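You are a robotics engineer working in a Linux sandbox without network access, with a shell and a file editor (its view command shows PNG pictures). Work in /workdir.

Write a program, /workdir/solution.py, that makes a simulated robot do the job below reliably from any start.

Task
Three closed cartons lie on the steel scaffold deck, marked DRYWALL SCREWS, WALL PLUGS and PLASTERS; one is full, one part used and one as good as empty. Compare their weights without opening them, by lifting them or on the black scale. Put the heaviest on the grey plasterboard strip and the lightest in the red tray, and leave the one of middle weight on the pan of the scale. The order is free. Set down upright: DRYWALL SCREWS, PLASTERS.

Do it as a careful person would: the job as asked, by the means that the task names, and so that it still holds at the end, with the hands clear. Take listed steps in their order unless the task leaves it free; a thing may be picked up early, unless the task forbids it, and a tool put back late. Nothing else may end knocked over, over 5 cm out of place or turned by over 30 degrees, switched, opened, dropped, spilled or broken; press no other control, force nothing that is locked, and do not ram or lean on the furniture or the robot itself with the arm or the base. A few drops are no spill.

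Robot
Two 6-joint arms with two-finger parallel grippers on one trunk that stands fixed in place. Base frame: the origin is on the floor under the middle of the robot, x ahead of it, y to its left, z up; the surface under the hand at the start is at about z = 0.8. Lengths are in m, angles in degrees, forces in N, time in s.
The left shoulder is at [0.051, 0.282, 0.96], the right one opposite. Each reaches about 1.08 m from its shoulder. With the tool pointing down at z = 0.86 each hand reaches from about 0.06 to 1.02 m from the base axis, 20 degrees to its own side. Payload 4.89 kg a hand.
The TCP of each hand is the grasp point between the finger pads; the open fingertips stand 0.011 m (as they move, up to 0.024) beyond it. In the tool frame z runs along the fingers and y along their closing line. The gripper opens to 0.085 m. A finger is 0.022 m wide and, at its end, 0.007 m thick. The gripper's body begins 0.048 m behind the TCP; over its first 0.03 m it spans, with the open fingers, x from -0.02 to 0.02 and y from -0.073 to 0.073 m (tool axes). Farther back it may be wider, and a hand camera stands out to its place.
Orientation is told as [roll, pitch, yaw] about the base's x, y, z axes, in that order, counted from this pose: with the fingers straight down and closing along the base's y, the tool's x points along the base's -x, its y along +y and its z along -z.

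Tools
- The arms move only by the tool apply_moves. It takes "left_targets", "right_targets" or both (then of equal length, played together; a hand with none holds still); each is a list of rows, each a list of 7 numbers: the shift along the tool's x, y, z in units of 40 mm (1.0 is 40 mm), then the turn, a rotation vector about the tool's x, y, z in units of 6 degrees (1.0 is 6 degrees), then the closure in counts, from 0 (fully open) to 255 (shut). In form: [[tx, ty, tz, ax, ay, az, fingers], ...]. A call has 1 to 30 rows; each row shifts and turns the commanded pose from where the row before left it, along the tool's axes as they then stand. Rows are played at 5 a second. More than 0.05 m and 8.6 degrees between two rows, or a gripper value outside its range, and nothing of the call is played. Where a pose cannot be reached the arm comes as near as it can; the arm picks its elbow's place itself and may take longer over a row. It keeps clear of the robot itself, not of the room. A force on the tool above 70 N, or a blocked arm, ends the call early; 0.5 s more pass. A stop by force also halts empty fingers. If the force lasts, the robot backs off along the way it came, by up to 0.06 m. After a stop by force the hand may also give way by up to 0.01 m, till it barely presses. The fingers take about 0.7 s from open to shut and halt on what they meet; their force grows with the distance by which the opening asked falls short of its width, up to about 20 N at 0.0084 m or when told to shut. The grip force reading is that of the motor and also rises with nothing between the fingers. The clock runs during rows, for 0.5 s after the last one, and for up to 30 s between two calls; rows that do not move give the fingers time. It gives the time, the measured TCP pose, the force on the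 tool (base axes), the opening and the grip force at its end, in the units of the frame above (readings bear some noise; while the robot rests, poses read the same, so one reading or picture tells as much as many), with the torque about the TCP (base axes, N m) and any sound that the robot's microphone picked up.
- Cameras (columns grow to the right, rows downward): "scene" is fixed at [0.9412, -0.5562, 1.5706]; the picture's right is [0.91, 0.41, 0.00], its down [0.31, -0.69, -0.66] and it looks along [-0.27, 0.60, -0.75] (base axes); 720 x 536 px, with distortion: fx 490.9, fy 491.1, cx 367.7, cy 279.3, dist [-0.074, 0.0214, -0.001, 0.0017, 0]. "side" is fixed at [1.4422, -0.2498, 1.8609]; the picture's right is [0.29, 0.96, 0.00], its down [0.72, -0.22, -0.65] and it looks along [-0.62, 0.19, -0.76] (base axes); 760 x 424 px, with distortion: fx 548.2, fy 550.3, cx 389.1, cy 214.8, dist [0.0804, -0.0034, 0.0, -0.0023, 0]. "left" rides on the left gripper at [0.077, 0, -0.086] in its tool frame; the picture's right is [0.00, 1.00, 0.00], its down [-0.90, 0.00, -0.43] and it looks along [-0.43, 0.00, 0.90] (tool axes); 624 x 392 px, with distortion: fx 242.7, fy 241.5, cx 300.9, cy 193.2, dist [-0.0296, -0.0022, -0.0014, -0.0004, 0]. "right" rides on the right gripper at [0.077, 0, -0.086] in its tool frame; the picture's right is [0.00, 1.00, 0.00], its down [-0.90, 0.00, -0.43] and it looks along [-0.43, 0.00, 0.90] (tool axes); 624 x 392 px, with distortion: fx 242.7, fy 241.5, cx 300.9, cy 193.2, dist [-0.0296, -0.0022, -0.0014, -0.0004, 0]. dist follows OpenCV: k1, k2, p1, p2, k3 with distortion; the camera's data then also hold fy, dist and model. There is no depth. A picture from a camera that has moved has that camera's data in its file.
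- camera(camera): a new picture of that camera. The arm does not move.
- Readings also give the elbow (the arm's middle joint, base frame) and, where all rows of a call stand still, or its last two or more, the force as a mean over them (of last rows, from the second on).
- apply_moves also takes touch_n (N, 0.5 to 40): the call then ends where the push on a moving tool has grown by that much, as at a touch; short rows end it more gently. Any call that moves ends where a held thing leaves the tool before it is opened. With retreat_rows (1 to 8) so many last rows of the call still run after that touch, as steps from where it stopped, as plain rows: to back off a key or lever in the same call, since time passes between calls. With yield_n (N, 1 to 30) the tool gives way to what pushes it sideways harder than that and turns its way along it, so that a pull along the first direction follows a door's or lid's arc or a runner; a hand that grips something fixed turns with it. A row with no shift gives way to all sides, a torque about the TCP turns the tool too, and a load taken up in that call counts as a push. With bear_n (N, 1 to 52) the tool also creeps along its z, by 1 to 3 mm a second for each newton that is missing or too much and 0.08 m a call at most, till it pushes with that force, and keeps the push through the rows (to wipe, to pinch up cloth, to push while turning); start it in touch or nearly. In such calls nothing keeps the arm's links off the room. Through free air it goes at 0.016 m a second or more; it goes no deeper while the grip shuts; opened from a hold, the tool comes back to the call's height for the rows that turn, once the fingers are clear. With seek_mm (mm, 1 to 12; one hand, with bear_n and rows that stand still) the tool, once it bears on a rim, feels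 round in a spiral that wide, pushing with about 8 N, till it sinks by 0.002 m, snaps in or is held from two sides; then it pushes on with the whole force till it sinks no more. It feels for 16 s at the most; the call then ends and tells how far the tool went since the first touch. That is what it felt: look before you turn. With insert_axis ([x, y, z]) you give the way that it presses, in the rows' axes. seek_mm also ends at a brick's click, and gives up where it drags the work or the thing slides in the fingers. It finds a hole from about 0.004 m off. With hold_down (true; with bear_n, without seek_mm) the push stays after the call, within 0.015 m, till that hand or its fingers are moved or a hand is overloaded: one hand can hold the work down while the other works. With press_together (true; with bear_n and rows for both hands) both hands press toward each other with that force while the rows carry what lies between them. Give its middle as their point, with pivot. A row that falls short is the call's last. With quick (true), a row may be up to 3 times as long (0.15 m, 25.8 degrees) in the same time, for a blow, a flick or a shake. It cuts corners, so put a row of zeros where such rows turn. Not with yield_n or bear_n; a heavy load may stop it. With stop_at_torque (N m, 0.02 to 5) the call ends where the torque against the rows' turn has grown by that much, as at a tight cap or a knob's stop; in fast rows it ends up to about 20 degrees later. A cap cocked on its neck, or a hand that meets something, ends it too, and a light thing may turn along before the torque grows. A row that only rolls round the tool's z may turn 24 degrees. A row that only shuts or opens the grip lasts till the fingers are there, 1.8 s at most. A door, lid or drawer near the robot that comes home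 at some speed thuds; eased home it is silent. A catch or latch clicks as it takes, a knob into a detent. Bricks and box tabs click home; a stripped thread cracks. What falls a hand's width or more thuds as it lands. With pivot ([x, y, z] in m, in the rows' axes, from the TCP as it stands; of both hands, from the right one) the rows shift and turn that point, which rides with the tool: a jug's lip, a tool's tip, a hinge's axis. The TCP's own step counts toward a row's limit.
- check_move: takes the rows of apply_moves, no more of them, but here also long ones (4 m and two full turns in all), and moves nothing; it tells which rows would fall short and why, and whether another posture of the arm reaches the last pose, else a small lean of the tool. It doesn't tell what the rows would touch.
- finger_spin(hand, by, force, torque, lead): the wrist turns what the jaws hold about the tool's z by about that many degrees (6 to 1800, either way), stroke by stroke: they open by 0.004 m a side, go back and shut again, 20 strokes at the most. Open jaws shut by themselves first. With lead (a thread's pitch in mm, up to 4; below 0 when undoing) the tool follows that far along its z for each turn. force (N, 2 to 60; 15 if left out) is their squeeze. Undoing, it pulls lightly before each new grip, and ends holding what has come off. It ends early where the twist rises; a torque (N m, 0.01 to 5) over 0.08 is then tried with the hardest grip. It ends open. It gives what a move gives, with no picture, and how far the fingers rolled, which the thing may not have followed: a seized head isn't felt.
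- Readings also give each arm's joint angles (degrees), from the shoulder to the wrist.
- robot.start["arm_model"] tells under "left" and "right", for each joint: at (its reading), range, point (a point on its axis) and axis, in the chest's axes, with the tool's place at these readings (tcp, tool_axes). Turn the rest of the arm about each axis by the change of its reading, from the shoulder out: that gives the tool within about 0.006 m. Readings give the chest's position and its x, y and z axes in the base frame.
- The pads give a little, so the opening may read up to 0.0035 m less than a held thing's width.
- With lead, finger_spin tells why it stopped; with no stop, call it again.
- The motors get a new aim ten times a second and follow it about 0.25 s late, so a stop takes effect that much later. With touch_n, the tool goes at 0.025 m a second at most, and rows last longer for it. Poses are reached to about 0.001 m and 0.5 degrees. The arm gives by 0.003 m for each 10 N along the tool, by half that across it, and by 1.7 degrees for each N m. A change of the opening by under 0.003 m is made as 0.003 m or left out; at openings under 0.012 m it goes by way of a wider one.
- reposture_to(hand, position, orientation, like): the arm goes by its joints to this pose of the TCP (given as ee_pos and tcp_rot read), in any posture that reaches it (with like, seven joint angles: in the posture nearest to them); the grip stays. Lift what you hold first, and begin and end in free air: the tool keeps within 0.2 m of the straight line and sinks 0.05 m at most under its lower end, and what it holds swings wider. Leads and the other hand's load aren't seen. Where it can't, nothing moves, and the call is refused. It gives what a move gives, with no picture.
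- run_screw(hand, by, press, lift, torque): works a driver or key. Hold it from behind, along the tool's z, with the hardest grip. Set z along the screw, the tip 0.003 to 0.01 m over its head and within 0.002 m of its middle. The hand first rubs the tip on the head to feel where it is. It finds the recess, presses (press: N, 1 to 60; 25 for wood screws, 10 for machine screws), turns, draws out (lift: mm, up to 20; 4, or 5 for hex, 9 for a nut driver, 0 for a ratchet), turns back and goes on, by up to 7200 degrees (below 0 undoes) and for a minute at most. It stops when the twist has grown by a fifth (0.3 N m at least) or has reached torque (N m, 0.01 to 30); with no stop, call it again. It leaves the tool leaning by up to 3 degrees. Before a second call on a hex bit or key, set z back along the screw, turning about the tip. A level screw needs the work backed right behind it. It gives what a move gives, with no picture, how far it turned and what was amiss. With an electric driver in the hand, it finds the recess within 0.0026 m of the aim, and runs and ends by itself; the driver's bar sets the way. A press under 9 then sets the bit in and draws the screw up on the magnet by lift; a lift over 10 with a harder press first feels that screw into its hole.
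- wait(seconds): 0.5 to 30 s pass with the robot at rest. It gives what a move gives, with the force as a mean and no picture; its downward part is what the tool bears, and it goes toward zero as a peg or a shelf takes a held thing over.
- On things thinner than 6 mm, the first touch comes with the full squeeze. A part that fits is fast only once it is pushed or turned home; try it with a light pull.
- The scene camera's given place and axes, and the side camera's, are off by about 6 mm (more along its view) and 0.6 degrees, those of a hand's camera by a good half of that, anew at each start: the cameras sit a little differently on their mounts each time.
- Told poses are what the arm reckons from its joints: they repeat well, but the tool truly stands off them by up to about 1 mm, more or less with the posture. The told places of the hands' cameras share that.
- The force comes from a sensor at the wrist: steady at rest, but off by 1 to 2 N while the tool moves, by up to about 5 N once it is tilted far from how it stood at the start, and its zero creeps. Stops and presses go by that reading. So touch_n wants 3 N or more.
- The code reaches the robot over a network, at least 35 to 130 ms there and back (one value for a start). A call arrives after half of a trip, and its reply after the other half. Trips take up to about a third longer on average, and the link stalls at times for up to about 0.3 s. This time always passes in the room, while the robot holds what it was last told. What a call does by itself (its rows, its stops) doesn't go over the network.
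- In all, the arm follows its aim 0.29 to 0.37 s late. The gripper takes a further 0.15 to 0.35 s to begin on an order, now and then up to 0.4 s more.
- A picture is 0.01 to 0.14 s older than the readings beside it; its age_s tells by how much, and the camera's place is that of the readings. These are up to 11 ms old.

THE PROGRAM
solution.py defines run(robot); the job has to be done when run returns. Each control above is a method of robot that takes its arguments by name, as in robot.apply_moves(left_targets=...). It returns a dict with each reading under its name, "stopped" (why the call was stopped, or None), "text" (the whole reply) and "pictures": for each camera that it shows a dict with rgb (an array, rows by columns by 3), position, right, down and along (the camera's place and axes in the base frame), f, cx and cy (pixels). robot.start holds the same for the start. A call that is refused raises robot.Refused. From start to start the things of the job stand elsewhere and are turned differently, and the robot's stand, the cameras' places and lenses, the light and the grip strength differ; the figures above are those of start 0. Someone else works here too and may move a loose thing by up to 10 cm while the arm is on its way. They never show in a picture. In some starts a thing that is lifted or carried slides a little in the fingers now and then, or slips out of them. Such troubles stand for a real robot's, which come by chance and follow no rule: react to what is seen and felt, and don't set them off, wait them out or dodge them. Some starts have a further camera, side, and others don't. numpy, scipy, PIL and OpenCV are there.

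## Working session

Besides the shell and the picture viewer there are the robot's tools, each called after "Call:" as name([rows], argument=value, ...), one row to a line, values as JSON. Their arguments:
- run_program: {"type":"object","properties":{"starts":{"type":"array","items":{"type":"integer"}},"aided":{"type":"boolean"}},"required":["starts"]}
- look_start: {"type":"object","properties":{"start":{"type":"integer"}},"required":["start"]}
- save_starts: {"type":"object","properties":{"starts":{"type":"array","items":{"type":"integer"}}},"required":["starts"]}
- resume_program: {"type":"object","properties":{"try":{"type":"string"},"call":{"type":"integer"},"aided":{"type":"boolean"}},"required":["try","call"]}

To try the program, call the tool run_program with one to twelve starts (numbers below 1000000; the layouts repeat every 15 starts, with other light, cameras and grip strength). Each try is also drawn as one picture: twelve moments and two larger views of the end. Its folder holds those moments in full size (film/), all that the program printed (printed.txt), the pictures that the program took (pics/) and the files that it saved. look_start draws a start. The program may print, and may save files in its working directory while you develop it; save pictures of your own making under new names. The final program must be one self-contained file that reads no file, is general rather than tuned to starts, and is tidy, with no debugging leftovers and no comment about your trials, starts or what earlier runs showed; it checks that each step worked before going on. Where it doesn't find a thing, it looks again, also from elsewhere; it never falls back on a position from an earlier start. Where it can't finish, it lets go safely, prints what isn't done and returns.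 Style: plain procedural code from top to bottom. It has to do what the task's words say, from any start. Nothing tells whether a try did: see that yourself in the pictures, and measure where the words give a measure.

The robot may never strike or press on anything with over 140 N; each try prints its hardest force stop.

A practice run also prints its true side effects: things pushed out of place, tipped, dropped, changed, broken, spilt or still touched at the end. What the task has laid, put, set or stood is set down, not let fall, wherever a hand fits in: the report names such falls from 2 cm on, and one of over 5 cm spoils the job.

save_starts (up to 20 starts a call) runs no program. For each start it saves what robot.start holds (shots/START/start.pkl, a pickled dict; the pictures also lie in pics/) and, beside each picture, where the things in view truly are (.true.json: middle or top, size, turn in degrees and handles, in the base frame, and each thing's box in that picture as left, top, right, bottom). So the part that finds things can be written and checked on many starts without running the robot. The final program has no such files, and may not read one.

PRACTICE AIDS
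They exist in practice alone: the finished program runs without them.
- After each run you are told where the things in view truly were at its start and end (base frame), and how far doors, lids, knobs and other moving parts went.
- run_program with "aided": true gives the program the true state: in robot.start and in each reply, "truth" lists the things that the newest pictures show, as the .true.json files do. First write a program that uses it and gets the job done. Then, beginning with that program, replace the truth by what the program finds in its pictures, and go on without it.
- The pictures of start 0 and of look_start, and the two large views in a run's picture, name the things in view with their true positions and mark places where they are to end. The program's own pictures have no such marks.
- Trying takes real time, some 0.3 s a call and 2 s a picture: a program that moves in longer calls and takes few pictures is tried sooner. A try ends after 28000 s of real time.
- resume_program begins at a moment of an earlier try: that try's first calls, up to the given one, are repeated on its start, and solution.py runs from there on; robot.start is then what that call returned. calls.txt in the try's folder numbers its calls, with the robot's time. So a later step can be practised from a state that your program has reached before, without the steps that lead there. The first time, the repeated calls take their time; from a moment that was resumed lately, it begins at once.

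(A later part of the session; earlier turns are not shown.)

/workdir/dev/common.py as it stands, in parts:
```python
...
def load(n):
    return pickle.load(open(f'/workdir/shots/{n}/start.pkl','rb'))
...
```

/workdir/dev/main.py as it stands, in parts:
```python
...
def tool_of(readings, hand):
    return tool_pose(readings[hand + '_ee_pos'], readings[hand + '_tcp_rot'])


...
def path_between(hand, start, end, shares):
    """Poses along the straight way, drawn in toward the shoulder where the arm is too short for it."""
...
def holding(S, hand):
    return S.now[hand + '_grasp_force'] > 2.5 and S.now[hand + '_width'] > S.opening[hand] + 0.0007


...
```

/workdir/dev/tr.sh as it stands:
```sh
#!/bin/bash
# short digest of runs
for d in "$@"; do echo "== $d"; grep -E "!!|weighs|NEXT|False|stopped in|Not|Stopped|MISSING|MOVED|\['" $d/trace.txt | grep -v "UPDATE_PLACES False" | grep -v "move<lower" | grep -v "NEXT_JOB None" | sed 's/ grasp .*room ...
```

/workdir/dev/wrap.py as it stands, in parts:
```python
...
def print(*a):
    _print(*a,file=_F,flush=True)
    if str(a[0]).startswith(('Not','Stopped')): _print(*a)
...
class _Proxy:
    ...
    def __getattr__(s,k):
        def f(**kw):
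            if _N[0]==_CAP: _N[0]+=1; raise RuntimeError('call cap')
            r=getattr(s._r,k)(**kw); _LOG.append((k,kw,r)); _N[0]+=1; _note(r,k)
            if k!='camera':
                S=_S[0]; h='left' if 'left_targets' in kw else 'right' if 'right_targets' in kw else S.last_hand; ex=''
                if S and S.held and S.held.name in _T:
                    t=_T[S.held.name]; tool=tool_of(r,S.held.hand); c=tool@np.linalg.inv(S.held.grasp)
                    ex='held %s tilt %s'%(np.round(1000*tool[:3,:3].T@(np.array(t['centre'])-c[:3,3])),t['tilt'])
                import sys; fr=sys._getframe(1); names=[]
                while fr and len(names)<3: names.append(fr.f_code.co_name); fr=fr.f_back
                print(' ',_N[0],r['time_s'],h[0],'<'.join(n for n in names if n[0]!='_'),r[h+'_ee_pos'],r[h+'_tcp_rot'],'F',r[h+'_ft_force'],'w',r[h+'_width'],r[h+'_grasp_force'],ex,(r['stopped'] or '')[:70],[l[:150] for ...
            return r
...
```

Call:
run_program(starts=[123,124,125,126,127,128,129,130,131,132,133,134], aided=true)

```text
start 123: the program ran to its end; ended at 274 s after 156 calls; force stops 0; side effects: none; picture: runs/019_start123/film.png
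truly, at the start (base frame, m): drywall screw box middle [0.613, 0.02, 0.84], turned -145.0 degrees; plasterboard strip middle [0.823, 0.028, 0.81], turned -122.0 degrees; plaster box middle [0.661, 0.145, 0.83], turned 160.0 degrees; reject tray middle [0.83, -0.24, 0.825], turned 0.0 degrees; wall plug box middle [0.52, -0.106, 0.83], turned 1.0 degrees; bench scale pan top [0.62, 0.338, 0.818], turned 0.0 degrees; screwdriver direction switch middle [0.818, 0.431, 0.855], turned to -0.0 degrees (shut 0.0, open 60.0); cordless screwdriver chuck middle [0.746, 0.478, 0.824], turned to -0.0 degrees (shut 0.0, open 360.0); bench scale middle [0.62, 0.32, 0.809], turned 0.0 degrees; angle grinder switch middle [0.544, -0.398, 0.877], turned to -0.0 degrees (shut 0.0, open 60.0); grinder wheel middle [0.635, -0.298, 0.851], turned to -0.0 degrees (shut 0.0, open 360.0); cordless screwdriver run button middle [0.825, 0.457, 0.824], slid to -0.0 (shut 0.0, open 0.004); bench scale tare button middle [0.675, 0.234, 0.819], slid to -0.0 (shut 0.0, open 0.002); cordless screwdriver middle [0.844, 0.443, 0.824], turned 144.0 degrees; angle grinder middle [0.546, -0.417, 0.836], turned 67.0 degrees; hammer middle [0.865, 0.56, 0.815], turned 138.0 degrees
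truly, at the end (base frame, m): drywall screw box middle [0.822, 0.025, 0.856], turned -120.0 degrees; plasterboard strip middle [0.823, 0.028, 0.81], turned -122.0 degrees; plaster box middle [0.829, -0.242, 0.834], turned -180.0 degrees; reject tray middle [0.83, -0.24, 0.825], turned 0.0 degrees; wall plug box middle [0.62, 0.336, 0.848], turned 0.0 degrees; bench scale pan top [0.62, 0.338, 0.818], turned 0.0 degrees; grinder wheel middle [0.635, -0.298, 0.851], turned to -0.0 degrees (shut 0.0, open 360.0); angle grinder switch middle [0.544, -0.398, 0.877], turned to -0.0 degrees (shut 0.0, open 60.0); bench scale tare button middle [0.675, 0.234, 0.819], slid to -0.0 (shut 0.0, open 0.002); angle grinder middle [0.546, -0.417, 0.836], turned 67.0 degrees; bench scale middle [0.62, 0.32, 0.809], turned 0.0 degrees; grinding disc middle [0.722, -0.427, 0.803], turned 30.0 degrees; battery pack middle [0.486, -0.523, 0.845], turned 67.0 degrees; screwdriver direction switch middle [0.818, 0.431, 0.855], turned to -0.0 degrees (shut 0.0, open 60.0)
truly, parts that move: screwdriver direction switch turns from 0 (shut) to 60 (open) degrees: -0 at the start, -0 to -0 on the way, -0 at the end; cordless screwdriver chuck turns from 0 (shut) to 360 (open) degrees: -0 at the start, -0 to -0 on the way, -0 at the end; angle grinder switch turns from 0 (shut) to 60 (open) degrees: -0 at the start, -0 to -0 on the way, -0 at the end; grinder wheel turns from 0 (shut) to 360 (open) degrees: -0 at the start, -0 to -0 on the way, -0 at the end; cordless screwdriver run button slides from 0 (shut) to 4 (open) mm: -0 at the start, -0 to -0 on the way, -0 at the end; bench scale tare button slides from 0 (shut) to 2 (open) mm: -0 at the start, -0 to -0 on the way, -0 at the end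; pack A catch turns from 0 (shut) to 28 (open) degrees: -0 at the start, -0 to -0 on the way, -0 at the end

start 124: the program ran to its end; ended at 335 s after 180 calls; force stops 0; side effects: none; picture: runs/019_start124/film.png
truly, at the start (base frame, m): drywall screw box middle [0.609, -0.078, 0.84], turned 39.0 degrees; plasterboard strip middle [0.873, -0.072, 0.81], turned -122.0 degrees; plaster box middle [0.844, 0.164, 0.83], turned -149.0 degrees; reject tray middle [0.88, -0.34, 0.825], turned 0.0 degrees; wall plug box middle [0.59, -0.226, 0.83], turned 79.0 degrees; bench scale pan top [0.67, 0.238, 0.818], turned 0.0 degrees; bench scale middle [0.67, 0.22, 0.809], turned 0.0 degrees; angle grinder switch middle [0.594, -0.498, 0.877], turned to -0.0 degrees (shut 0.0, open 60.0); bench scale tare button middle [0.725, 0.134, 0.819], slid to -0.0 (shut 0.0, open 0.002); grinder wheel middle [0.685, -0.398, 0.851], turned to -0.0 degrees (shut 0.0, open 360.0); angle grinder middle [0.596, -0.517, 0.836], turned 67.0 degrees; cordless screwdriver chuck middle [0.796, 0.378, 0.824], turned to -0.0 degrees (shut 0.0, open 360.0); battery pack middle [0.536, -0.623, 0.845], turned 67.0 degrees; screwdriver direction switch middle [0.868, 0.331, 0.855], turned to -0.0 degrees (shut 0.0, open 60.0)
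truly, at the end (base frame, m): drywall screw box middle [0.876, -0.071, 0.856], turned 60.0 degrees; plasterboard strip middle [0.873, -0.072, 0.81], turned -122.0 degrees; plaster box middle [0.88, -0.342, 0.834], turned -179.0 degrees; reject tray middle [0.88, -0.34, 0.825], turned 0.0 degrees; wall plug box middle [0.67, 0.238, 0.848], turned 90.0 degrees; bench scale middle [0.67, 0.22, 0.809], turned 0.0 degrees; grinder wheel middle [0.685, -0.398, 0.851], turned to -0.0 degrees (shut 0.0, open 360.0); bench scale tare button middle [0.725, 0.134, 0.819], slid to -0.0 (shut 0.0, open 0.002); angle grinder switch middle [0.594, -0.498, 0.877], turned to -0.0 degrees (shut 0.0, open 60.0); angle grinder middle [0.596, -0.517, 0.836], turned 67.0 degrees; cordless screwdriver chuck middle [0.796, 0.378, 0.824], turned to -0.0 degrees (shut 0.0, open 360.0); screwdriver direction switch middle [0.868, 0.331, 0.855], turned to -0.0 degrees (shut 0.0, open 60.0)
truly, parts that move: angle grinder switch turns from 0 (shut) to 60 (open) degrees: -0 at the start, -0 to -0 on the way, -0 at the end; bench scale tare button slides from 0 (shut) to 2 (open) mm: -0 at the start, -0 to -0 on the way, -0 at the end; grinder wheel turns from 0 (shut) to 360 (open) degrees: -0 at the start, -0 to -0 on the way, -0 at the end; cordless screwdriver chuck turns from 0 (shut) to 360 (open) degrees: -0 at the start, -0 to -0 on the way, -0 at the end; screwdriver direction switch turns from 0 (shut) to 60 (open) degrees: -0 at the start, -0 to -0 on the way, -0 at the end; cordless screwdriver run button slides from 0 (shut) to 4 (open) mm: -0 at the start, -0 to -0 on the way, -0 at the end; pack A catch turns from 0 (shut) to 28 (open) degrees: -0 at the start, -0 to -0 on the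 way, -0 at the end

start 125: the program ran to its end; ended at 289 s after 163 calls; force stops 0; side effects: none; picture: runs/019_start125/film.png
truly, at the start (base frame, m): drywall screw box middle [0.558, 0.021, 0.84], turned 58.0 degrees; plasterboard strip middle [0.823, 0.028, 0.81], turned -122.0 degrees; plaster box middle [0.645, 0.146, 0.83], turned -175.0 degrees; reject tray middle [0.83, -0.24, 0.825], turned 0.0 degrees; wall plug box middle [0.562, -0.17, 0.83], turned 163.0 degrees; bench scale pan top [0.62, 0.338, 0.818], turned 0.0 degrees; bench scale middle [0.62, 0.32, 0.809], turned 0.0 degrees; screwdriver direction switch middle [0.818, 0.431, 0.855], turned to -0.0 degrees (shut 0.0, open 60.0); bench scale tare button middle [0.675, 0.234, 0.819], slid to -0.0 (shut 0.0, open 0.002); cordless screwdriver chuck middle [0.746, 0.478, 0.824], turned to -0.0 degrees (shut 0.0, open 360.0); cordless screwdriver run button middle [0.825, 0.457, 0.824], slid to -0.0 (shut 0.0, open 0.004); cordless screwdriver middle [0.844, 0.443, 0.824], turned 144.0 degrees; grinder wheel middle [0.635, -0.298, 0.851], turned to -0.0 degrees (shut 0.0, open 360.0); angle grinder switch middle [0.544, -0.398, 0.877], turned to -0.0 degrees (shut 0.0, open 60.0); angle grinder middle [0.546, -0.417, 0.836], turned 67.0 degrees; hammer middle [0.865, 0.56, 0.815], turned 138.0 degrees
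truly, at the end (base frame, m): drywall screw box middle [0.824, 0.028, 0.856], turned 60.0 degrees; plasterboard strip middle [0.823, 0.028, 0.81], turned -122.0 degrees; plaster box middle [0.832, -0.241, 0.834], turned -179.0 degrees; reject tray middle [0.83, -0.24, 0.825], turned 0.0 degrees; wall plug box middle [0.622, 0.34, 0.848], turned -180.0 degrees; bench scale pan top [0.62, 0.338, 0.818], turned 0.0 degrees; grinder wheel middle [0.635, -0.298, 0.851], turned to -0.0 degrees (shut 0.0, open 360.0); angle grinder switch middle [0.544, -0.398, 0.877], turned to -0.0 degrees (shut 0.0, open 60.0); bench scale tare button middle [0.675, 0.234, 0.819], slid to -0.0 (shut 0.0, open 0.002); angle grinder middle [0.546, -0.417, 0.836], turned 67.0 degrees; bench scale middle [0.62, 0.32, 0.809], turned 0.0 degrees; grinding disc middle [0.722, -0.427, 0.803], turned 30.0 degrees; battery pack middle [0.486, -0.523, 0.845], turned 67.0 degrees; screwdriver direction switch middle [0.818, 0.431, 0.855], turned to -0.0 degrees (shut 0.0, open 60.0)
truly, parts that move: screwdriver direction switch turns from 0 (shut) to 60 (open) degrees: -0 at the start, -0 to -0 on the way, -0 at the end; bench scale tare button slides from 0 (shut) to 2 (open) mm: -0 at the start, -0 to -0 on the way, -0 at the end; cordless screwdriver chuck turns from 0 (shut) to 360 (open) degrees: -0 at the start, -0 to -0 on the way, -0 at the end; cordless screwdriver run button slides from 0 (shut) to 4 (open) mm: -0 at the start, -0 to -0 on the way, -0 at the end; grinder wheel turns from 0 (shut) to 360 (open) degrees: -0 at the start, -0 to -0 on the way, -0 at the end; angle grinder switch turns from 0 (shut) to 60 (open) degrees: -0 at the start, -0 to -0 on the way, -0 at the end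; pack A catch turns from 0 (shut) to 28 (open) degrees: -0 at the start, -0 to -0 on the way, -0 at the end

start 126: the program ran to its end; ended at 288 s after 157 calls; force stops 0; side effects: none; picture: runs/019_start126/film.png
truly, at the start (base frame, m): drywall screw box middle [0.68, -0.061, 0.84], turned -2.0 degrees; plasterboard strip middle [0.873, -0.072, 0.81], turned -122.0 degrees; plaster box middle [0.718, 0.036, 0.83], turned -88.0 degrees; reject tray middle [0.88, -0.34, 0.825], turned 0.0 degrees; wall plug box middle [0.583, -0.229, 0.83], turned 19.0 degrees; bench scale pan top [0.67, 0.238, 0.818], turned 0.0 degrees; angle grinder switch middle [0.594, -0.498, 0.877], turned to -0.0 degrees (shut 0.0, open 60.0); grinder wheel middle [0.685, -0.398, 0.851], turned to -0.0 degrees (shut 0.0, open 360.0); bench scale middle [0.67, 0.22, 0.809], turned 0.0 degrees; angle grinder middle [0.596, -0.517, 0.836], turned 67.0 degrees; bench scale tare button middle [0.725, 0.134, 0.819], slid to -0.0 (shut 0.0, open 0.002); battery pack middle [0.536, -0.623, 0.845], turned 67.0 degrees
truly, at the end (base frame, m): drywall screw box middle [0.874, -0.07, 0.856], turned 60.0 degrees; plasterboard strip middle [0.873, -0.072, 0.81], turned -122.0 degrees; plaster box middle [0.88, -0.341, 0.834], turned -89.0 degrees; reject tray middle [0.88, -0.34, 0.825], turned 0.0 degrees; wall plug box middle [0.67, 0.239, 0.848], turned 0.0 degrees; bench scale pan top [0.67, 0.238, 0.818], turned 0.0 degrees; bench scale middle [0.67, 0.22, 0.809], turned 0.0 degrees; grinder wheel middle [0.685, -0.398, 0.851], turned to -0.0 degrees (shut 0.0, open 360.0); bench scale tare button middle [0.725, 0.134, 0.819], slid to -0.0 (shut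 0.0, open 0.002); angle grinder switch middle [0.594, -0.498, 0.877], turned to -0.0 degrees (shut 0.0, open 60.0); angle grinder middle [0.596, -0.517, 0.836], turned 67.0 degrees; cordless screwdriver chuck middle [0.796, 0.378, 0.824], turned to -0.0 degrees (shut 0.0, open 360.0); screwdriver direction switch middle [0.868, 0.331, 0.855], turned to -0.0 degrees (shut 0.0, open 60.0)
truly, parts that move: angle grinder switch turns from 0 (shut) to 60 (open) degrees: -0 at the start, -0 to -0 on the way, -0 at the end; grinder wheel turns from 0 (shut) to 360 (open) degrees: -0 at the start, -0 to -0 on the way, -0 at the end; bench scale tare button slides from 0 (shut) to 2 (open) mm: -0 at the start, -0 to -0 on the way, -0 at the end; screwdriver direction switch turns from 0 (shut) to 60 (open) degrees: -0 at the start, -0 to -0 on the way, -0 at the end; cordless screwdriver chuck turns from 0 (shut) to 360 (open) degrees: -0 at the start, -0 to -0 on the way, -0 at the end; cordless screwdriver run button slides from 0 (shut) to 4 (open) mm: -0 at the start, -0 to -0 on the way, -0 at the end; pack A catch turns from 0 (shut) to 28 (open) degrees: -0 at the start, -0 to -0 on the way, -0 at the end

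start 127: the program ran to its end; ended at 438 s after 224 calls; force stops 0; side effects: none; picture: runs/019_start127/film.png
truly, at the start (base frame, m): drywall screw box middle [0.678, 0.023, 0.84], turned -40.0 degrees; plasterboard strip middle [0.873, 0.028, 0.81], turned -122.0 degrees; plaster box middle [0.681, 0.145, 0.83], turned -17.0 degrees; reject tray middle [0.88, -0.24, 0.825], turned 0.0 degrees; wall plug box middle [0.618, -0.123, 0.83], turned -1.0 degrees; bench scale pan top [0.67, 0.338, 0.818], turned 0.0 degrees; angle grinder switch middle [0.594, -0.398, 0.877], turned to -0.0 degrees (shut 0.0, open 60.0); grinder wheel middle [0.685, -0.298, 0.851], turned to -0.0 degrees (shut 0.0, open 360.0); angle grinder middle [0.596, -0.417, 0.836], turned 67.0 degrees; battery pack middle [0.536, -0.523, 0.845], turned 67.0 degrees; grinding disc middle [0.772, -0.427, 0.803], turned 30.0 degrees; bench scale tare button middle [0.725, 0.234, 0.819], slid to -0.0 (shut 0.0, open 0.002); bench scale middle [0.67, 0.32, 0.809], turned 0.0 degrees; pack A catch middle [0.516, -0.572, 0.844], turned to -0.0 degrees (shut 0.0, open 28.0)
truly, at the end (base frame, m): drywall screw box middle [0.875, 0.028, 0.856], turned 59.0 degrees; plasterboard strip middle [0.873, 0.028, 0.81], turned -122.0 degrees; plaster box middle [0.882, -0.241, 0.834], turned 0.0 degrees; reject tray middle [0.88, -0.24, 0.825], turned 0.0 degrees; wall plug box middle [0.67, 0.337, 0.848], turned 0.0 degrees; bench scale pan top [0.67, 0.338, 0.818], turned 0.0 degrees; angle grinder switch middle [0.594, -0.398, 0.877], turned to -0.0 degrees (shut 0.0, open 60.0); grinder wheel middle [0.685, -0.298, 0.851], turned to -0.0 degrees (shut 0.0, open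 360.0); angle grinder middle [0.596, -0.417, 0.836], turned 67.0 degrees; bench scale middle [0.67, 0.32, 0.809], turned 0.0 degrees; bench scale tare button middle [0.725, 0.234, 0.819], slid to -0.0 (shut 0.0, open 0.002); battery pack middle [0.536, -0.523, 0.845], turned 67.0 degrees
truly, parts that move: angle grinder switch turns from 0 (shut) to 60 (open) degrees: -0 at the start, -0 to -0 on the way, -0 at the end; grinder wheel turns from 0 (shut) to 360 (open) degrees: -0 at the start, -0 to -0 on the way, -0 at the end; bench scale tare button slides from 0 (shut) to 2 (open) mm: -0 at the start, -0 to -0 on the way, -0 at the end; pack A catch turns from 0 (shut) to 28 (open) degrees: -0 at the start, -0 to -0 on the way, -0 at the end; screwdriver direction switch turns from 0 (shut) to 60 (open) degrees: -0 at the start, -0 to -0 on the way, -0 at the end; cordless screwdriver run button slides from 0 (shut) to 4 (open) mm: -0 at the start, -0 to -0 on the way, -0 at the end; cordless screwdriver chuck turns from 0 (shut) to 360 (open) degrees: -0 at the start, -0 to -0 on the way, -0 at the end

start 128: the program ran to its end; ended at 398 s after 213 calls; force stops 0; side effects: none; picture: runs/019_start128/film.png
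truly, at the start (base frame, m): drywall screw box middle [0.514, 0.026, 0.84], turned 124.0 degrees; plasterboard strip middle [0.773, 0.028, 0.81], turned -122.0 degrees; plaster box middle [0.515, 0.151, 0.83], turned 9.0 degrees; reject tray middle [0.78, -0.24, 0.825], turned 0.0 degrees; wall plug box middle [0.492, -0.156, 0.83], turned -175.0 degrees; bench scale pan top [0.57, 0.338, 0.818], turned 0.0 degrees; grinder wheel middle [0.585, -0.298, 0.851], turned to -0.0 degrees (shut 0.0, open 360.0); angle grinder switch middle [0.494, -0.398, 0.877], turned to -0.0 degrees (shut 0.0, open 60.0); bench scale middle [0.57, 0.32, 0.809], turned 0.0 degrees; angle grinder middle [0.496, -0.417, 0.836], turned 67.0 degrees; bench scale tare button middle [0.625, 0.234, 0.819], slid to -0.0 (shut 0.0, open 0.002); screwdriver direction switch middle [0.768, 0.431, 0.855], turned to -0.0 degrees (shut 0.0, open 60.0); cordless screwdriver chuck middle [0.696, 0.478, 0.824], turned to -0.0 degrees (shut 0.0, open 360.0); cordless screwdriver run button middle [0.775, 0.457, 0.824], slid to -0.0 (shut 0.0, open 0.004); cordless screwdriver middle [0.794, 0.443, 0.824], turned 144.0 degrees; grinding disc middle [0.672, -0.427, 0.803], turned 30.0 degrees
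truly, at the end (base frame, m): drywall screw box middle [0.776, 0.031, 0.856], turned 60.0 degrees; plasterboard strip middle [0.773, 0.028, 0.81], turned -122.0 degrees; plaster box middle [0.783, -0.24, 0.834], turned 1.0 degrees; reject tray middle [0.78, -0.24, 0.825], turned 0.0 degrees; wall plug box middle [0.573, 0.337, 0.848], turned -179.0 degrees; bench scale pan top [0.57, 0.338, 0.818], turned 0.0 degrees; grinder wheel middle [0.585, -0.298, 0.851], turned to -0.0 degrees (shut 0.0, open 360.0); angle grinder switch middle [0.494, -0.398, 0.877], turned to -0.0 degrees (shut 0.0, open 60.0); bench scale tare button middle [0.625, 0.234, 0.819], slid to -0.0 (shut 0.0, open 0.002); bench scale middle [0.57, 0.32, 0.809], turned 0.0 degrees; angle grinder middle [0.496, -0.417, 0.836], turned 67.0 degrees; screwdriver direction switch middle [0.768, 0.431, 0.855], turned to -0.0 degrees (shut 0.0, open 60.0); grinding disc middle [0.672, -0.427, 0.803], turned 30.0 degrees; cordless screwdriver chuck middle [0.696, 0.478, 0.824], turned to -0.0 degrees (shut 0.0, open 360.0); steel square middle [0.76, -0.064, 0.802], turned -22.0 degrees; battery pack middle [0.436, -0.523, 0.845], turned 67.0 degrees
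truly, parts that move: grinder wheel turns from 0 (shut) to 360 (open) degrees: -0 at the start, -0 to -0 on the way, -0 at the end; angle grinder switch turns from 0 (shut) to 60 (open) degrees: -0 at the start, -0 to -0 on the way, -0 at the end; bench scale tare button slides from 0 (shut) to 2 (open) mm: -0 at the start, -0 to -0 on the way, -0 at the end; screwdriver direction switch turns from 0 (shut) to 60 (open) degrees: -0 at the start, -0 to -0 on the way, -0 at the end; cordless screwdriver chuck turns from 0 (shut) to 360 (open) degrees: -0 at the start, -0 to -0 on the way, -0 at the end; cordless screwdriver run button slides from 0 (shut) to 4 (open) mm: -0 at the start, -0 to -0 on the way, -0 at the end; pack A catch turns from 0 (shut) to 28 (open) degrees: -0 at the start, -0 to -0 on the way, -0 at the end

start 129: the program ran to its end; ended at 364 s after 200 calls; force stops 0; side effects: none; picture: runs/019_start129/film.png
truly, at the start (base frame, m): drywall screw box middle [0.566, -0.026, 0.84], turned -164.0 degrees; plasterboard strip middle [0.823, -0.022, 0.81], turned -122.0 degrees; plaster box middle [0.79, 0.201, 0.83], turned -31.0 degrees; reject tray middle [0.83, -0.29, 0.825], turned 0.0 degrees; wall plug box middle [0.656, -0.186, 0.83], turned -100.0 degrees; bench scale pan top [0.62, 0.288, 0.818], turned 0.0 degrees; grinder wheel middle [0.635, -0.348, 0.851], turned to -0.0 degrees (shut 0.0, open 360.0); angle grinder switch middle [0.544, -0.448, 0.877], turned to -0.0 degrees (shut 0.0, open 60.0); angle grinder middle [0.546, -0.467, 0.836], turned 67.0 degrees; bench scale middle [0.62, 0.27, 0.809], turned 0.0 degrees; bench scale tare button middle [0.675, 0.184, 0.819], slid to -0.0 (shut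 0.0, open 0.002); steel square middle [0.81, -0.114, 0.802], turned -22.0 degrees; grinding disc middle [0.722, -0.477, 0.803], turned 30.0 degrees; battery pack middle [0.486, -0.573, 0.845], turned 67.0 degrees; cordless screwdriver chuck middle [0.746, 0.428, 0.824], turned to -0.0 degrees (shut 0.0, open 360.0); screwdriver direction switch middle [0.818, 0.381, 0.855], turned to -0.0 degrees (shut 0.0, open 60.0)
truly, at the end (base frame, m): drywall screw box middle [0.82, -0.024, 0.856], turned -121.0 degrees; plasterboard strip middle [0.823, -0.022, 0.81], turned -122.0 degrees; plaster box middle [0.832, -0.292, 0.834], turned 1.0 degrees; reject tray middle [0.83, -0.29, 0.825], turned 0.0 degrees; wall plug box middle [0.62, 0.289, 0.848], turned -89.0 degrees; bench scale pan top [0.62, 0.288, 0.818], turned 0.0 degrees; grinder wheel middle [0.635, -0.348, 0.851], turned to -0.0 degrees (shut 0.0, open 360.0); bench scale middle [0.62, 0.27, 0.809], turned 0.0 degrees; bench scale tare button middle [0.675, 0.184, 0.819], slid to -0.0 (shut 0.0, open 0.002); angle grinder switch middle [0.544, -0.448, 0.877], turned to -0.0 degrees (shut 0.0, open 60.0); angle grinder middle [0.546, -0.467, 0.836], turned 67.0 degrees; screwdriver direction switch middle [0.818, 0.381, 0.855], turned to -0.0 degrees (shut 0.0, open 60.0); cordless screwdriver chuck middle [0.746, 0.428, 0.824], turned to -0.0 degrees (shut 0.0, open 360.0); steel square middle [0.81, -0.114, 0.802], turned -22.0 degrees
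truly, parts that move: grinder wheel turns from 0 (shut) to 360 (open) degrees: -0 at the start, -0 to -0 on the way, -0 at the end; angle grinder switch turns from 0 (shut) to 60 (open) degrees: -0 at the start, -0 to -0 on the way, -0 at the end; bench scale tare button slides from 0 (shut) to 2 (open) mm: -0 at the start, -0 to -0 on the way, -0 at the end; cordless screwdriver chuck turns from 0 (shut) to 360 (open) degrees: -0 at the start, -0 to -0 on the way, -0 at the end; screwdriver direction switch turns from 0 (shut) to 60 (open) degrees: -0 at the start, -0 to -0 on the way, -0 at the end; cordless screwdriver run button slides from 0 (shut) to 4 (open) mm: -0 at the start, -0 to -0 on the way, -0 at the end; pack A catch turns from 0 (shut) to 28 (open) degrees: -0 at the start, -0 to -0 on the way, -0 at the end

start 130: the program ran to its end; ended at 316 s after 174 calls; force stops 0; side effects: none; picture: runs/019_start130/film.png
truly, at the start (base frame, m): drywall screw box middle [0.526, -0.067, 0.84], turned 175.0 degrees; plasterboard strip middle [0.823, -0.072, 0.81], turned -122.0 degrees; plaster box middle [0.65, 0.02, 0.83], turned 76.0 degrees; reject tray middle [0.83, -0.34, 0.825], turned 0.0 degrees; wall plug box middle [0.533, -0.187, 0.83], turned 97.0 degrees; bench scale pan top [0.62, 0.238, 0.818], turned 0.0 degrees; grinder wheel middle [0.635, -0.398, 0.851], turned to -0.0 degrees (shut 0.0, open 360.0); bench scale middle [0.62, 0.22, 0.809], turned 0.0 degrees; bench scale tare button middle [0.675, 0.134, 0.819], slid to -0.0 (shut 0.0, open 0.002); angle grinder switch middle [0.544, -0.498, 0.877], turned to -0.0 degrees (shut 0.0, open 60.0); angle grinder middle [0.546, -0.517, 0.836], turned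 67.0 degrees; screwdriver direction switch middle [0.818, 0.331, 0.855], turned to -0.0 degrees (shut 0.0, open 60.0); cordless screwdriver chuck middle [0.746, 0.378, 0.824], turned to -0.0 degrees (shut 0.0, open 360.0); steel square middle [0.81, -0.164, 0.802], turned -22.0 degrees; cordless screwdriver run button middle [0.825, 0.357, 0.824], slid to -0.0 (shut 0.0, open 0.004); grinding disc middle [0.722, -0.527, 0.803], turned 30.0 degrees
truly, at the end (base frame, m): drywall screw box middle [0.824, -0.075, 0.856], turned -120.0 degrees; plasterboard strip middle [0.823, -0.072, 0.81], turned -122.0 degrees; plaster box middle [0.831, -0.342, 0.834], turned 91.0 degrees; reject tray middle [0.83, -0.34, 0.825], turned 0.0 degrees; wall plug box middle [0.622, 0.238, 0.848], turned 91.0 degrees; bench scale middle [0.62, 0.22, 0.809], turned 0.0 degrees; grinder wheel middle [0.635, -0.398, 0.851], turned to -0.0 degrees (shut 0.0, open 360.0); bench scale tare button middle [0.675, 0.134, 0.819], slid to -0.0 (shut 0.0, open 0.002); angle grinder switch middle [0.544, -0.498, 0.877], turned to -0.0 degrees (shut 0.0, open 60.0); cordless screwdriver chuck middle [0.746, 0.378, 0.824], turned to -0.0 degrees (shut 0.0, open 360.0); screwdriver direction switch middle [0.818, 0.331, 0.855], turned to -0.0 degrees (shut 0.0, open 60.0); angle grinder middle [0.546, -0.517, 0.836], turned 67.0 degrees; steel square middle [0.81, -0.164, 0.802], turned -22.0 degrees; cordless screwdriver run button middle [0.825, 0.357, 0.824], slid to -0.0 (shut 0.0, open 0.004)
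truly, parts that move: grinder wheel turns from 0 (shut) to 360 (open) degrees: -0 at the start, -0 to -0 on the way, -0 at the end; bench scale tare button slides from 0 (shut) to 2 (open) mm: -0 at the start, -0 to -0 on the way, -0 at the end; angle grinder switch turns from 0 (shut) to 60 (open) degrees: -0 at the start, -0 to -0 on the way, -0 at the end; screwdriver direction switch turns from 0 (shut) to 60 (open) degrees: -0 at the start, -0 to -0 on the way, -0 at the end; cordless screwdriver chuck turns from 0 (shut) to 360 (open) degrees: -0 at the start, -0 to -0 on the way, -0 at the end; cordless screwdriver run button slides from 0 (shut) to 4 (open) mm: -0 at the start, -0 to -0 on the way, -0 at the end

start 131: the program ran to its end; ended at 391 s after 209 calls; force stops 0; side effects: none; picture: runs/019_start131/film.png
truly, at the start (base frame, m): drywall screw box middle [0.624, -0.051, 0.84], turned -6.0 degrees; plasterboard strip middle [0.823, -0.022, 0.81], turned -122.0 degrees; plaster box middle [0.626, 0.07, 0.83], turned 102.0 degrees; reject tray middle [0.83, -0.29, 0.825], turned 0.0 degrees; wall plug box middle [0.537, -0.182, 0.83], turned 43.0 degrees; bench scale pan top [0.62, 0.288, 0.818], turned 0.0 degrees; grinder wheel middle [0.635, -0.348, 0.851], turned to -0.0 degrees (shut 0.0, open 360.0); angle grinder switch middle [0.544, -0.448, 0.877], turned to -0.0 degrees (shut 0.0, open 60.0); angle grinder middle [0.546, -0.467, 0.836], turned 67.0 degrees; bench scale tare button middle [0.675, 0.184, 0.819], slid to -0.0 (shut 0.0, open 0.002); bench scale middle [0.62, 0.27, 0.809], turned 0.0 degrees; grinding disc middle [0.722, -0.477, 0.803], turned 30.0 degrees; battery pack middle [0.486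, -0.573, 0.845], turned 67.0 degrees; steel square middle [0.81, -0.114, 0.802], turned -22.0 degrees; pack A catch middle [0.466, -0.622, 0.844], turned to -0.0 degrees (shut 0.0, open 28.0); screwdriver direction switch middle [0.818, 0.381, 0.855], turned to -0.0 degrees (shut 0.0, open 60.0)
truly, at the end (base frame, m): drywall screw box middle [0.823, -0.019, 0.856], turned 59.0 degrees; plasterboard strip middle [0.823, -0.022, 0.81], turned -122.0 degrees; plaster box middle [0.829, -0.292, 0.834], turned 89.0 degrees; reject tray middle [0.83, -0.29, 0.825], turned 0.0 degrees; wall plug box middle [0.621, 0.29, 0.848], turned -1.0 degrees; bench scale pan top [0.62, 0.288, 0.818], turned 0.0 degrees; grinder wheel middle [0.635, -0.348, 0.851], turned to -0.0 degrees (shut 0.0, open 360.0); bench scale middle [0.62, 0.27, 0.809], turned 0.0 degrees; bench scale tare button middle [0.675, 0.184, 0.819], slid to -0.0 (shut 0.0, open 0.002); angle grinder switch middle [0.544, -0.448, 0.877], turned to -0.0 degrees (shut 0.0, open 60.0); angle grinder middle [0.546, -0.467, 0.836], turned 67.0 degrees; screwdriver direction switch middle [0.818, 0.381, 0.855], turned to -0.0 degrees (shut 0.0, open 60.0); cordless screwdriver chuck middle [0.746, 0.428, 0.824], turned to -0.0 degrees (shut 0.0, open 360.0); steel square middle [0.81, -0.114, 0.802], turned -22.0 degrees
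truly, parts that move: grinder wheel turns from 0 (shut) to 360 (open) degrees: -0 at the start, -0 to -0 on the way, -0 at the end; angle grinder switch turns from 0 (shut) to 60 (open) degrees: -0 at the start, -0 to -0 on the way, -0 at the end; bench scale tare button slides from 0 (shut) to 2 (open) mm: -0 at the start, -0 to -0 on the way, -0 at the end; pack A catch turns from 0 (shut) to 28 (open) degrees: -0 at the start, -0 to -0 on the way, -0 at the end; screwdriver direction switch turns from 0 (shut) to 60 (open) degrees: -0 at the start, -0 to -0 on the way, -0 at the end; cordless screwdriver run button slides from 0 (shut) to 4 (open) mm: -0 at the start, -0 to -0 on the way, -0 at the end; cordless screwdriver chuck turns from 0 (shut) to 360 (open) degrees: -0 at the start, -0 to -0 on the way, -0 at the end

start 132: the program ran to its end; ended at 301 s after 162 calls; force stops 0; side effects: none; picture: runs/019_start132/film.png
truly, at the start (base frame, m): drywall screw box middle [0.603, -0.026, 0.84], turned 33.0 degrees; plasterboard strip middle [0.873, -0.072, 0.81], turned -122.0 degrees; plaster box middle [0.825, 0.139, 0.83], turned 97.0 degrees; reject tray middle [0.827, -0.348, 0.825], turned 179.0 degrees; wall plug box middle [0.574, -0.202, 0.83], turned 89.0 degrees; bench scale pan top [0.67, 0.238, 0.818], turned 0.0 degrees; bench scale middle [0.67, 0.22, 0.809], turned 0.0 degrees; bench scale tare button middle [0.725, 0.134, 0.819], slid to -0.0 (shut 0.0, open 0.002); grinder wheel middle [0.685, -0.398, 0.851], turned to -0.0 degrees (shut 0.0, open 360.0); angle grinder switch middle [0.594, -0.498, 0.877], turned to -0.0 degrees (shut 0.0, open 60.0); angle grinder middle [0.596, -0.517, 0.836],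 turned 67.0 degrees; cordless screwdriver chuck middle [0.796, 0.378, 0.824], turned to -0.0 degrees (shut 0.0, open 360.0)
truly, at the end (base frame, m): drywall screw box middle [0.874, -0.069, 0.856], turned 60.0 degrees; plasterboard strip middle [0.873, -0.072, 0.81], turned -122.0 degrees; plaster box middle [0.825, -0.35, 0.834], turned 89.0 degrees; reject tray middle [0.827, -0.348, 0.825], turned 179.0 degrees; wall plug box middle [0.671, 0.24, 0.848], turned 90.0 degrees; bench scale middle [0.67, 0.22, 0.809], turned 0.0 degrees; grinder wheel middle [0.685, -0.398, 0.851], turned to -0.0 degrees (shut 0.0, open 360.0); bench scale tare button middle [0.725, 0.134, 0.819], slid to -0.0 (shut 0.0, open 0.002); angle grinder switch middle [0.594, -0.498, 0.877], turned to -0.0 degrees (shut 0.0, open 60.0); angle grinder middle [0.596, -0.517, 0.836], turned 67.0 degrees; cordless screwdriver chuck middle [0.796, 0.378, 0.824], turned to -0.0 degrees (shut 0.0, open 360.0); screwdriver direction switch middle [0.868, 0.331, 0.855], turned to -0.0 degrees (shut 0.0, open 60.0)
truly, parts that move: bench scale tare button slides from 0 (shut) to 2 (open) mm: -0 at the start, -0 to -0 on the way, -0 at the end; grinder wheel turns from 0 (shut) to 360 (open) degrees: -0 at the start, -0 to -0 on the way, -0 at the end; angle grinder switch turns from 0 (shut) to 60 (open) degrees: -0 at the start, -0 to -0 on the way, -0 at the end; cordless screwdriver chuck turns from 0 (shut) to 360 (open) degrees: -0 at the start, -0 to -0 on the way, -0 at the end; screwdriver direction switch turns from 0 (shut) to 60 (open) degrees: -0 at the start, -0 to -0 on the way, -0 at the end; cordless screwdriver run button slides from 0 (shut) to 4 (open) mm: -0 at the start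, -0 to -0 on the way, -0 at the end; pack A catch turns from 0 (shut) to 28 (open) degrees: -0 at the start, -0 to -0 on the way, -0 at the end

start 133: the program ran to its end; ended at 372 s after 206 calls; force stops 0; side effects: none; picture: runs/019_start133/film.png
truly, at the start (base frame, m): drywall screw box middle [0.615, -0.007, 0.84], turned -140.0 degrees; plasterboard strip middle [0.873, -0.022, 0.81], turned -122.0 degrees; plaster box middle [0.65, 0.1, 0.83], turned 0.0 degrees; reject tray middle [0.88, -0.29, 0.825], turned 0.0 degrees; wall plug box middle [0.63, -0.183, 0.83], turned 117.0 degrees; bench scale pan top [0.67, 0.288, 0.818], turned 0.0 degrees; angle grinder switch middle [0.594, -0.448, 0.877], turned to -0.0 degrees (shut 0.0, open 60.0); grinder wheel middle [0.685, -0.348, 0.851], turned to -0.0 degrees (shut 0.0, open 360.0); angle grinder middle [0.596, -0.467, 0.836], turned 67.0 degrees; bench scale middle [0.67, 0.27, 0.809], turned 0.0 degrees; bench scale tare button middle [0.725, 0.184, 0.819], slid to -0.0 (shut 0.0, open 0.002); battery pack middle [0.536, -0.573, 0.845], turned 67.0 degrees; grinding disc middle [0.772, -0.477, 0.803], turned 30.0 degrees; cordless screwdriver chuck middle [0.796, 0.428, 0.824], turned to -0.0 degrees (shut 0.0, open 360.0); screwdriver direction switch middle [0.868, 0.381, 0.855], turned to -0.0 degrees (shut 0.0, open 60.0); pack A catch middle [0.516, -0.622, 0.844], turned to -0.0 degrees (shut 0.0, open 28.0)
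truly, at the end (base frame, m): drywall screw box middle [0.872, -0.02, 0.856], turned -121.0 degrees; plasterboard strip middle [0.873, -0.022, 0.81], turned -122.0 degrees; plaster box middle [0.88, -0.29, 0.834], turned 1.0 degrees; reject tray middle [0.88, -0.29, 0.825], turned 0.0 degrees; wall plug box middle [0.672, 0.292, 0.848], turned 90.0 degrees; bench scale pan top [0.67, 0.288, 0.818], turned 0.0 degrees; grinder wheel middle [0.685, -0.348, 0.851], turned to -0.0 degrees (shut 0.0, open 360.0); angle grinder switch middle [0.594, -0.448, 0.877], turned to -0.0 degrees (shut 0.0, open 60.0); bench scale middle [0.67, 0.27, 0.809], turned 0.0 degrees; bench scale tare button middle [0.725, 0.184, 0.819], slid to -0.0 (shut 0.0, open 0.002); angle grinder middle [0.596, -0.467, 0.836], turned 67.0 degrees
truly, parts that move: angle grinder switch turns from 0 (shut) to 60 (open) degrees: -0 at the start, -0 to -0 on the way, -0 at the end; grinder wheel turns from 0 (shut) to 360 (open) degrees: -0 at the start, -0 to -0 on the way, -0 at the end; bench scale tare button slides from 0 (shut) to 2 (open) mm: -0 at the start, -0 to -0 on the way, -0 at the end; cordless screwdriver chuck turns from 0 (shut) to 360 (open) degrees: -0 at the start, -0 to -0 on the way, -0 at the end; screwdriver direction switch turns from 0 (shut) to 60 (open) degrees: -0 at the start, -0 to -0 on the way, -0 at the end; pack A catch turns from 0 (shut) to 28 (open) degrees: -0 at the start, -0 to -0 on the way, -0 at the end; cordless screwdriver run button slides from 0 (shut) to 4 (open) mm: -0 at the start, -0 to -0 on the way, -0 at the end

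start 134: the program ran to its end; ended at 274 s after 155 calls; force stops 0; side effects: none; picture: runs/019_start134/film.png
truly, at the start (base frame, m): drywall screw box middle [0.591, 0.01, 0.84], turned -176.0 degrees; plasterboard strip middle [0.873, -0.022, 0.81], turned -122.0 degrees; plaster box middle [0.722, 0.033, 0.83], turned 71.0 degrees; reject tray middle [0.88, -0.29, 0.825], turned 0.0 degrees; wall plug box middle [0.677, -0.155, 0.83], turned -29.0 degrees; bench scale pan top [0.67, 0.288, 0.818], turned 0.0 degrees; grinder wheel middle [0.685, -0.348, 0.851], turned to -0.0 degrees (shut 0.0, open 360.0); angle grinder switch middle [0.594, -0.448, 0.877], turned to -0.0 degrees (shut 0.0, open 60.0); angle grinder middle [0.596, -0.467, 0.836], turned 67.0 degrees; bench scale middle [0.67, 0.27, 0.809], turned 0.0 degrees; battery pack middle [0.536, -0.573, 0.845], turned 67.0 degrees; grinding disc middle [0.772, -0.477, 0.803], turned 30.0 degrees; bench scale tare button middle [0.725, 0.184, 0.819], slid to -0.0 (shut 0.0, open 0.002); steel square middle [0.86, -0.114, 0.802], turned -22.0 degrees; pack A catch middle [0.516, -0.622, 0.844], turned to -0.0 degrees (shut 0.0, open 28.0)
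truly, at the end (base frame, m): drywall screw box middle [0.872, -0.022, 0.856], turned -120.0 degrees; plasterboard strip middle [0.873, -0.022, 0.81], turned -122.0 degrees; plaster box middle [0.881, -0.288, 0.834], turned 90.0 degrees; reject tray middle [0.88, -0.29, 0.825], turned 0.0 degrees; wall plug box middle [0.667, 0.289, 0.848], turned 0.0 degrees; bench scale pan top [0.67, 0.288, 0.818], turned 0.0 degrees; grinder wheel middle [0.685, -0.348, 0.851], turned to -0.0 degrees (shut 0.0, open 360.0); angle grinder switch middle [0.594, -0.448, 0.877], turned to -0.0 degrees (shut 0.0, open 60.0); bench scale middle [0.67, 0.27, 0.809], turned 0.0 degrees; bench scale tare button middle [0.725, 0.184, 0.819], slid to -0.0 (shut 0.0, open 0.002); angle grinder middle [0.596, -0.467, 0.836], turned 67.0 degrees
truly, parts that move: grinder wheel turns from 0 (shut) to 360 (open) degrees: -0 at the start, -0 to -0 on the way, -0 at the end; angle grinder switch turns from 0 (shut) to 60 (open) degrees: -0 at the start, -0 to -0 on the way, -0 at the end; bench scale tare button slides from 0 (shut) to 2 (open) mm: -0 at the start, -0 to -0 on the way, -0 at the end; pack A catch turns from 0 (shut) to 28 (open) degrees: -0 at the start, -0 to -0 on the way, -0 at the end; screwdriver direction switch turns from 0 (shut) to 60 (open) degrees: -0 at the start, -0 to -0 on the way, -0 at the end; cordless screwdriver chuck turns from 0 (shut) to 360 (open) degrees: -0 at the start, -0 to -0 on the way, -0 at the end; cordless screwdriver run button slides from 0 (shut) to 4 (open) mm: -0 at the start, -0 to -0 on the way, -0 at the end
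```

```bash
cd /workdir/dev; ./tr.sh ../runs/019_* | grep -v "weighs\|cost\|PUT_BACK\|SET_DOWN" | sed 's/stopped in row//; s/(right hand)//; s/(left hand)//' | cut -c1-190
```

```text
== ../runs/019_start123
== ../runs/019_start124
  44 86.4 r move<move_up<lift_and_weigh [0.5894, -0.2264, 0.864] [0.2, -0.1, 79.1] F [0.1, -0.2, -5.2] w 0.0736 28.2 held [ 1.  0. 34.] tilt 0  3 : the force on the tool chan
LIFT_AND_WEIGH False 0.0s
== ../runs/019_start125
   !! moved PLASTERS [0.645, 0.146, 0.83] -175.0 -> [0.72, 0.159, 0.83] -175.0 0 apply_moves
APPROACH False 0.7s
== ../runs/019_start126
== ../runs/019_start127
   !! moved SCREWS [0.678, 0.023, 0.84] -40.0 -> [0.617, 0.09, 0.84] -38.0 0 apply_moves
APPROACH False 0.5s
  88 171.4 l move<travel<carry [0.6668, -0.0371, 0.9605] [-0.2, -0.5, -0.9] F [0.1, 0.0, -0.4] w 0.0663 0.0 held [ -0.   1. 130.] tilt 0  4 : the held thing left the tool; the
LOWER False 0.1304 0.0s
APPROACH False 0.7s
  175 340.4 r move<travel<carry [0.7339, 0.0592, 0.9257] [0.2, -15.1, 6.4] F [-0.6, -1.0, 0.3] w 0.068 0.1 held [71. 10. 59.] tilt 0  8 : the held thing left the tool; the co
LOWER False 0.0756 0.0s
== ../runs/019_start128
  137 259.9 l move<travel<carry [0.5475, 0.1781, 0.9071] [-0.2, 0.2, 2.1] F [-0.6, 0.0, -0.2] w 0.0634 0.2 held [ 16. -79.  77.] tilt 0  15 : the held thing left the tool; the
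LOWER False 0.0770 0.0s
  165 316.0 l move<travel<carry [0.5353, 0.0972, 0.9075] [0.0, -0.1, 3.1] F [-0.2, 0.2, -0.4] w 0.0644 0.1 held [ 1.  2. 77.] tilt 0  6 : the held thing left the tool; the com
LOWER False 0.0774 0.0s
== ../runs/019_start129
  84 160.3 l move<move_up<lift_and_weigh [0.5675, -0.0255, 0.8868] [-0.1, 0.1, 15.5] F [-0.9, 0.3, -7.2] w 0.0735 18.1 held [ 1.  0. 37.] tilt 0  1 : the force on the tool cha
LIFT_AND_WEIGH False 0.0s
== ../runs/019_start130
   !! moved WALL PLUGS [0.533, -0.187, 0.83] 97.0 -> [0.575, -0.274, 0.83] 98.0 0 apply_moves
LOOK_CLOSELY False WALL P [-41.4  85.    0. ] y-1.1 t0/0 | DRYWAL [-2.   0.9  0. ] y1.5 t0/1 | PLASTE [-1.2 -1.9  1. ] y-0.6 t0/0 0.1s
APPROACH False 9.2s
== ../runs/019_start131
  107 202.3 r move<move_up<lift_and_weigh [0.6278, 0.0713, 0.8672] [-0.3, 0.1, -78.4] F [-0.5, -0.3, -0.1] w 0.039 9.3 held [ 2.  1. 32.] tilt 0  3 : the force on the tool ch
LIFT_AND_WEIGH False 0.0s
  128 236.5 r move<travel<carry [0.6815, -0.1024, 0.8949] [0.1, 0.2, -83.7] F [-0.5, -0.3, 0.0] w 0.0365 0.1 held [ 75. -11.  60.] tilt 0  10 : the held thing left the tool; 
LOWER False 0.0594 0.0s
   !! moved PLASTERS [0.662, -0.029, 0.83] 99.0 -> [0.711, 0.031, 0.83] 99.0 0 apply_moves
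APPROACH False 0.3s
   !! moved PLASTERS [0.712, 0.033, 0.83] 99.0 -> [0.72, 0.042, 0.83] 99.0 0 apply_moves
APPROACH False 0.3s
== ../runs/019_start132
   !! moved WALL PLUGS [0.574, -0.202, 0.83] 89.0 -> [0.665, -0.241, 0.83] 88.0 0 apply_moves
APPROACH False 0.4s
== ../runs/019_start133
   !! moved WALL PLUGS [0.63, -0.183, 0.83] 117.0 -> [0.696, -0.22, 0.83] 116.0 0 apply_moves
APPROACH False 0.5s
  112 202.0 r move<move_up<lift_and_weigh [0.6503, 0.099, 0.8679] [0.0, 0.0, -1.2] F [0.0, -0.1, 0.2] w 0.0397 8.3 held [ 0. -0. 32.] tilt 0  3 : the force on the tool change
LIFT_AND_WEIGH False 0.0s
  133 236.5 r move<travel<carry [0.7167, -0.0905, 0.8956] [0.1, 0.5, -0.7] F [-0.2, 0.2, 0.4] w 0.0368 0.1 held [21. 60. 60.] tilt 0  11 : the held thing left the tool; the c
LOWER False 0.0601 0.0s
== ../runs/019_start134
```

```bash
cd /workdir/dev; cat t5.py; python3 - <<'E'
import sys; sys.path.insert(0,'.')
import pickle,glob,numpy as np
from main import *
# carried plug carton against the tare button, from the logged runs
for d in sorted(glob.glob('/workdir/runs/01[69]*/log.pkl')):
    L=pickle.load(open(d,'rb')); T={}
    for k,kw,r in L[:12]:
        for t in r.get('truth',[]) or []: T[t['name']]=t
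    sc=np.array(T['bench scale']['centre']); b=sc+(0.055,-0.086,0)
    out=[]
    for (k0,kw0,r0),(k,kw,r) in zip(L,L[1:]):
        if k=='apply_moves' and 'left_ee_pos' in r0:
            h='left' if 'left_targets' in kw else 'right'
            if r0[h+'_grasp_force']>3 and 0.07<r0[h+'_width']<0.08 and np.linalg.norm(np.subtract(r[h+'_ee_pos'],r0[h+'_ee_pos'])[:2])>.03:
                p=path_between(h,tool_of(r0,h),tool_of(r,h),np.linspace(0,1,100))
                loc=np.einsum('nij,ni->nj',p[:,:3,:3],b-p[:,:3,3])[:,:2]
                dd=np.linalg.norm(np.maximum(np.abs(loc)-(0.055,0.0375),0),axis=1)
                if dd.min()<.05: out.append('%.0fmm for %.0fmm'%(dd.min()*1000,(dd<.008).mean()*1000*np.linalg.norm(p[0,:3,3]-p[-1,:3,3])))
    print(d.split('/')[3],out)
E
```

```text
from common import *
import main as M, time
from main import *
NAME={SCREWS:'drywall screw box',PLUGS:'wall plug box',PLASTERS:'plaster box',STRIP:'plasterboard strip',SCALE:'bench scale',TRAY:'reject tray'}
np.set_printoptions(precision=3,suppress=True)
def legs(S,j):
    a=S.things[j.name]@j.grasp; st=lowest_route(S,j,a,j.goal@j.grasp)[1]
    return ' '.join('h%.0f/%.0fcm'%(1000*(clear_height(S,j.hand,p,q,j)-a[2,3]),100*np.linalg.norm(p[:2,3]-q[:2,3])) for p,q in zip([a,*st],st))
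for n in range(15):
    T=truth(n); things={}
    for k,v in NAME.items():
        t=T[v]; things[k]=pose_of(Rz(t['yaw']),[*t['centre'][:2],DECK+SIZE[k][2]/2])
    S=SimpleNamespace(things=things,weights={},held=None,last_hand='right',unsettled=set(),failed_grasps=[],detours=dict.fromkeys(CARTONS,0))
    S.span=cv2.convexHull(np.float32([p[:2,3] for p in things.values()]))[:,0]
    print('layout',n); t0=time.time()
    for i in range(12):
        j=next_job(S)
        if j is None: break
        a=angles_of(S.things[j.name]@j.grasp); b=angles_of(j.goal@j.grasp)
        mv=np.linalg.norm(j.goal-S.things[j.name])>1e-6
        print('   %-6s %-5s %-6s'%(j.name[:6],j.hand,(j.place or ('SPOT' if mv else 'weigh'))[:6]),legs(S,j),'cost %.1f room %.0f along %.0f depth %.0f lean %.0f yaw %.0f->%.0f'%(j.cost,1000*gripper_room(S,j.name,S.things[j.name]@j.grasp,j.opening),1000*j.grasp[0,3],1000*(SIZE[j.name][2]/2-j.grasp[2,3]),a[1],a[2],b[2]),(np.linalg.inv(middle_of(S,j.place))@j.goal)[:2,3] if j.place else j.goal[:2,3] if mv else '') if mv else None
        S.weights[j.name]={SCREWS:10,PLUGS:5,PLASTERS:0}[j.name]; S.things[j.name]=j.goal; S.last_hand=j.hand; S.detours[j.name]+=j.is_detour
    print('   done',[bool(stands_in(S,c,p)) for c,p in destinations(S).items()],'%.1fs'%(time.time()-t0))
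016_start111 ['10mm for 0mm']
016_start113 ['0mm for 90mm']
016_start114 ['2mm for 52mm']
016_start118 ['15mm for 0mm']
019_start123 ['16mm for 0mm']
019_start124 ['27mm for 0mm']
019_start125 ['4mm for 57mm']
019_start126 ['11mm for 0mm']
019_start127 ['0mm for 37mm', '0mm for 63mm']
019_start128 ['29mm for 0mm', '8mm for 5mm']
019_start129 ['3mm for 48mm']
019_start130 ['20mm for 0mm']
019_start131 ['7mm for 14mm']
019_start132 ['16mm for 0mm']
019_start133 ['10mm for 0mm']
019_start134 ['0mm for 85mm']
```

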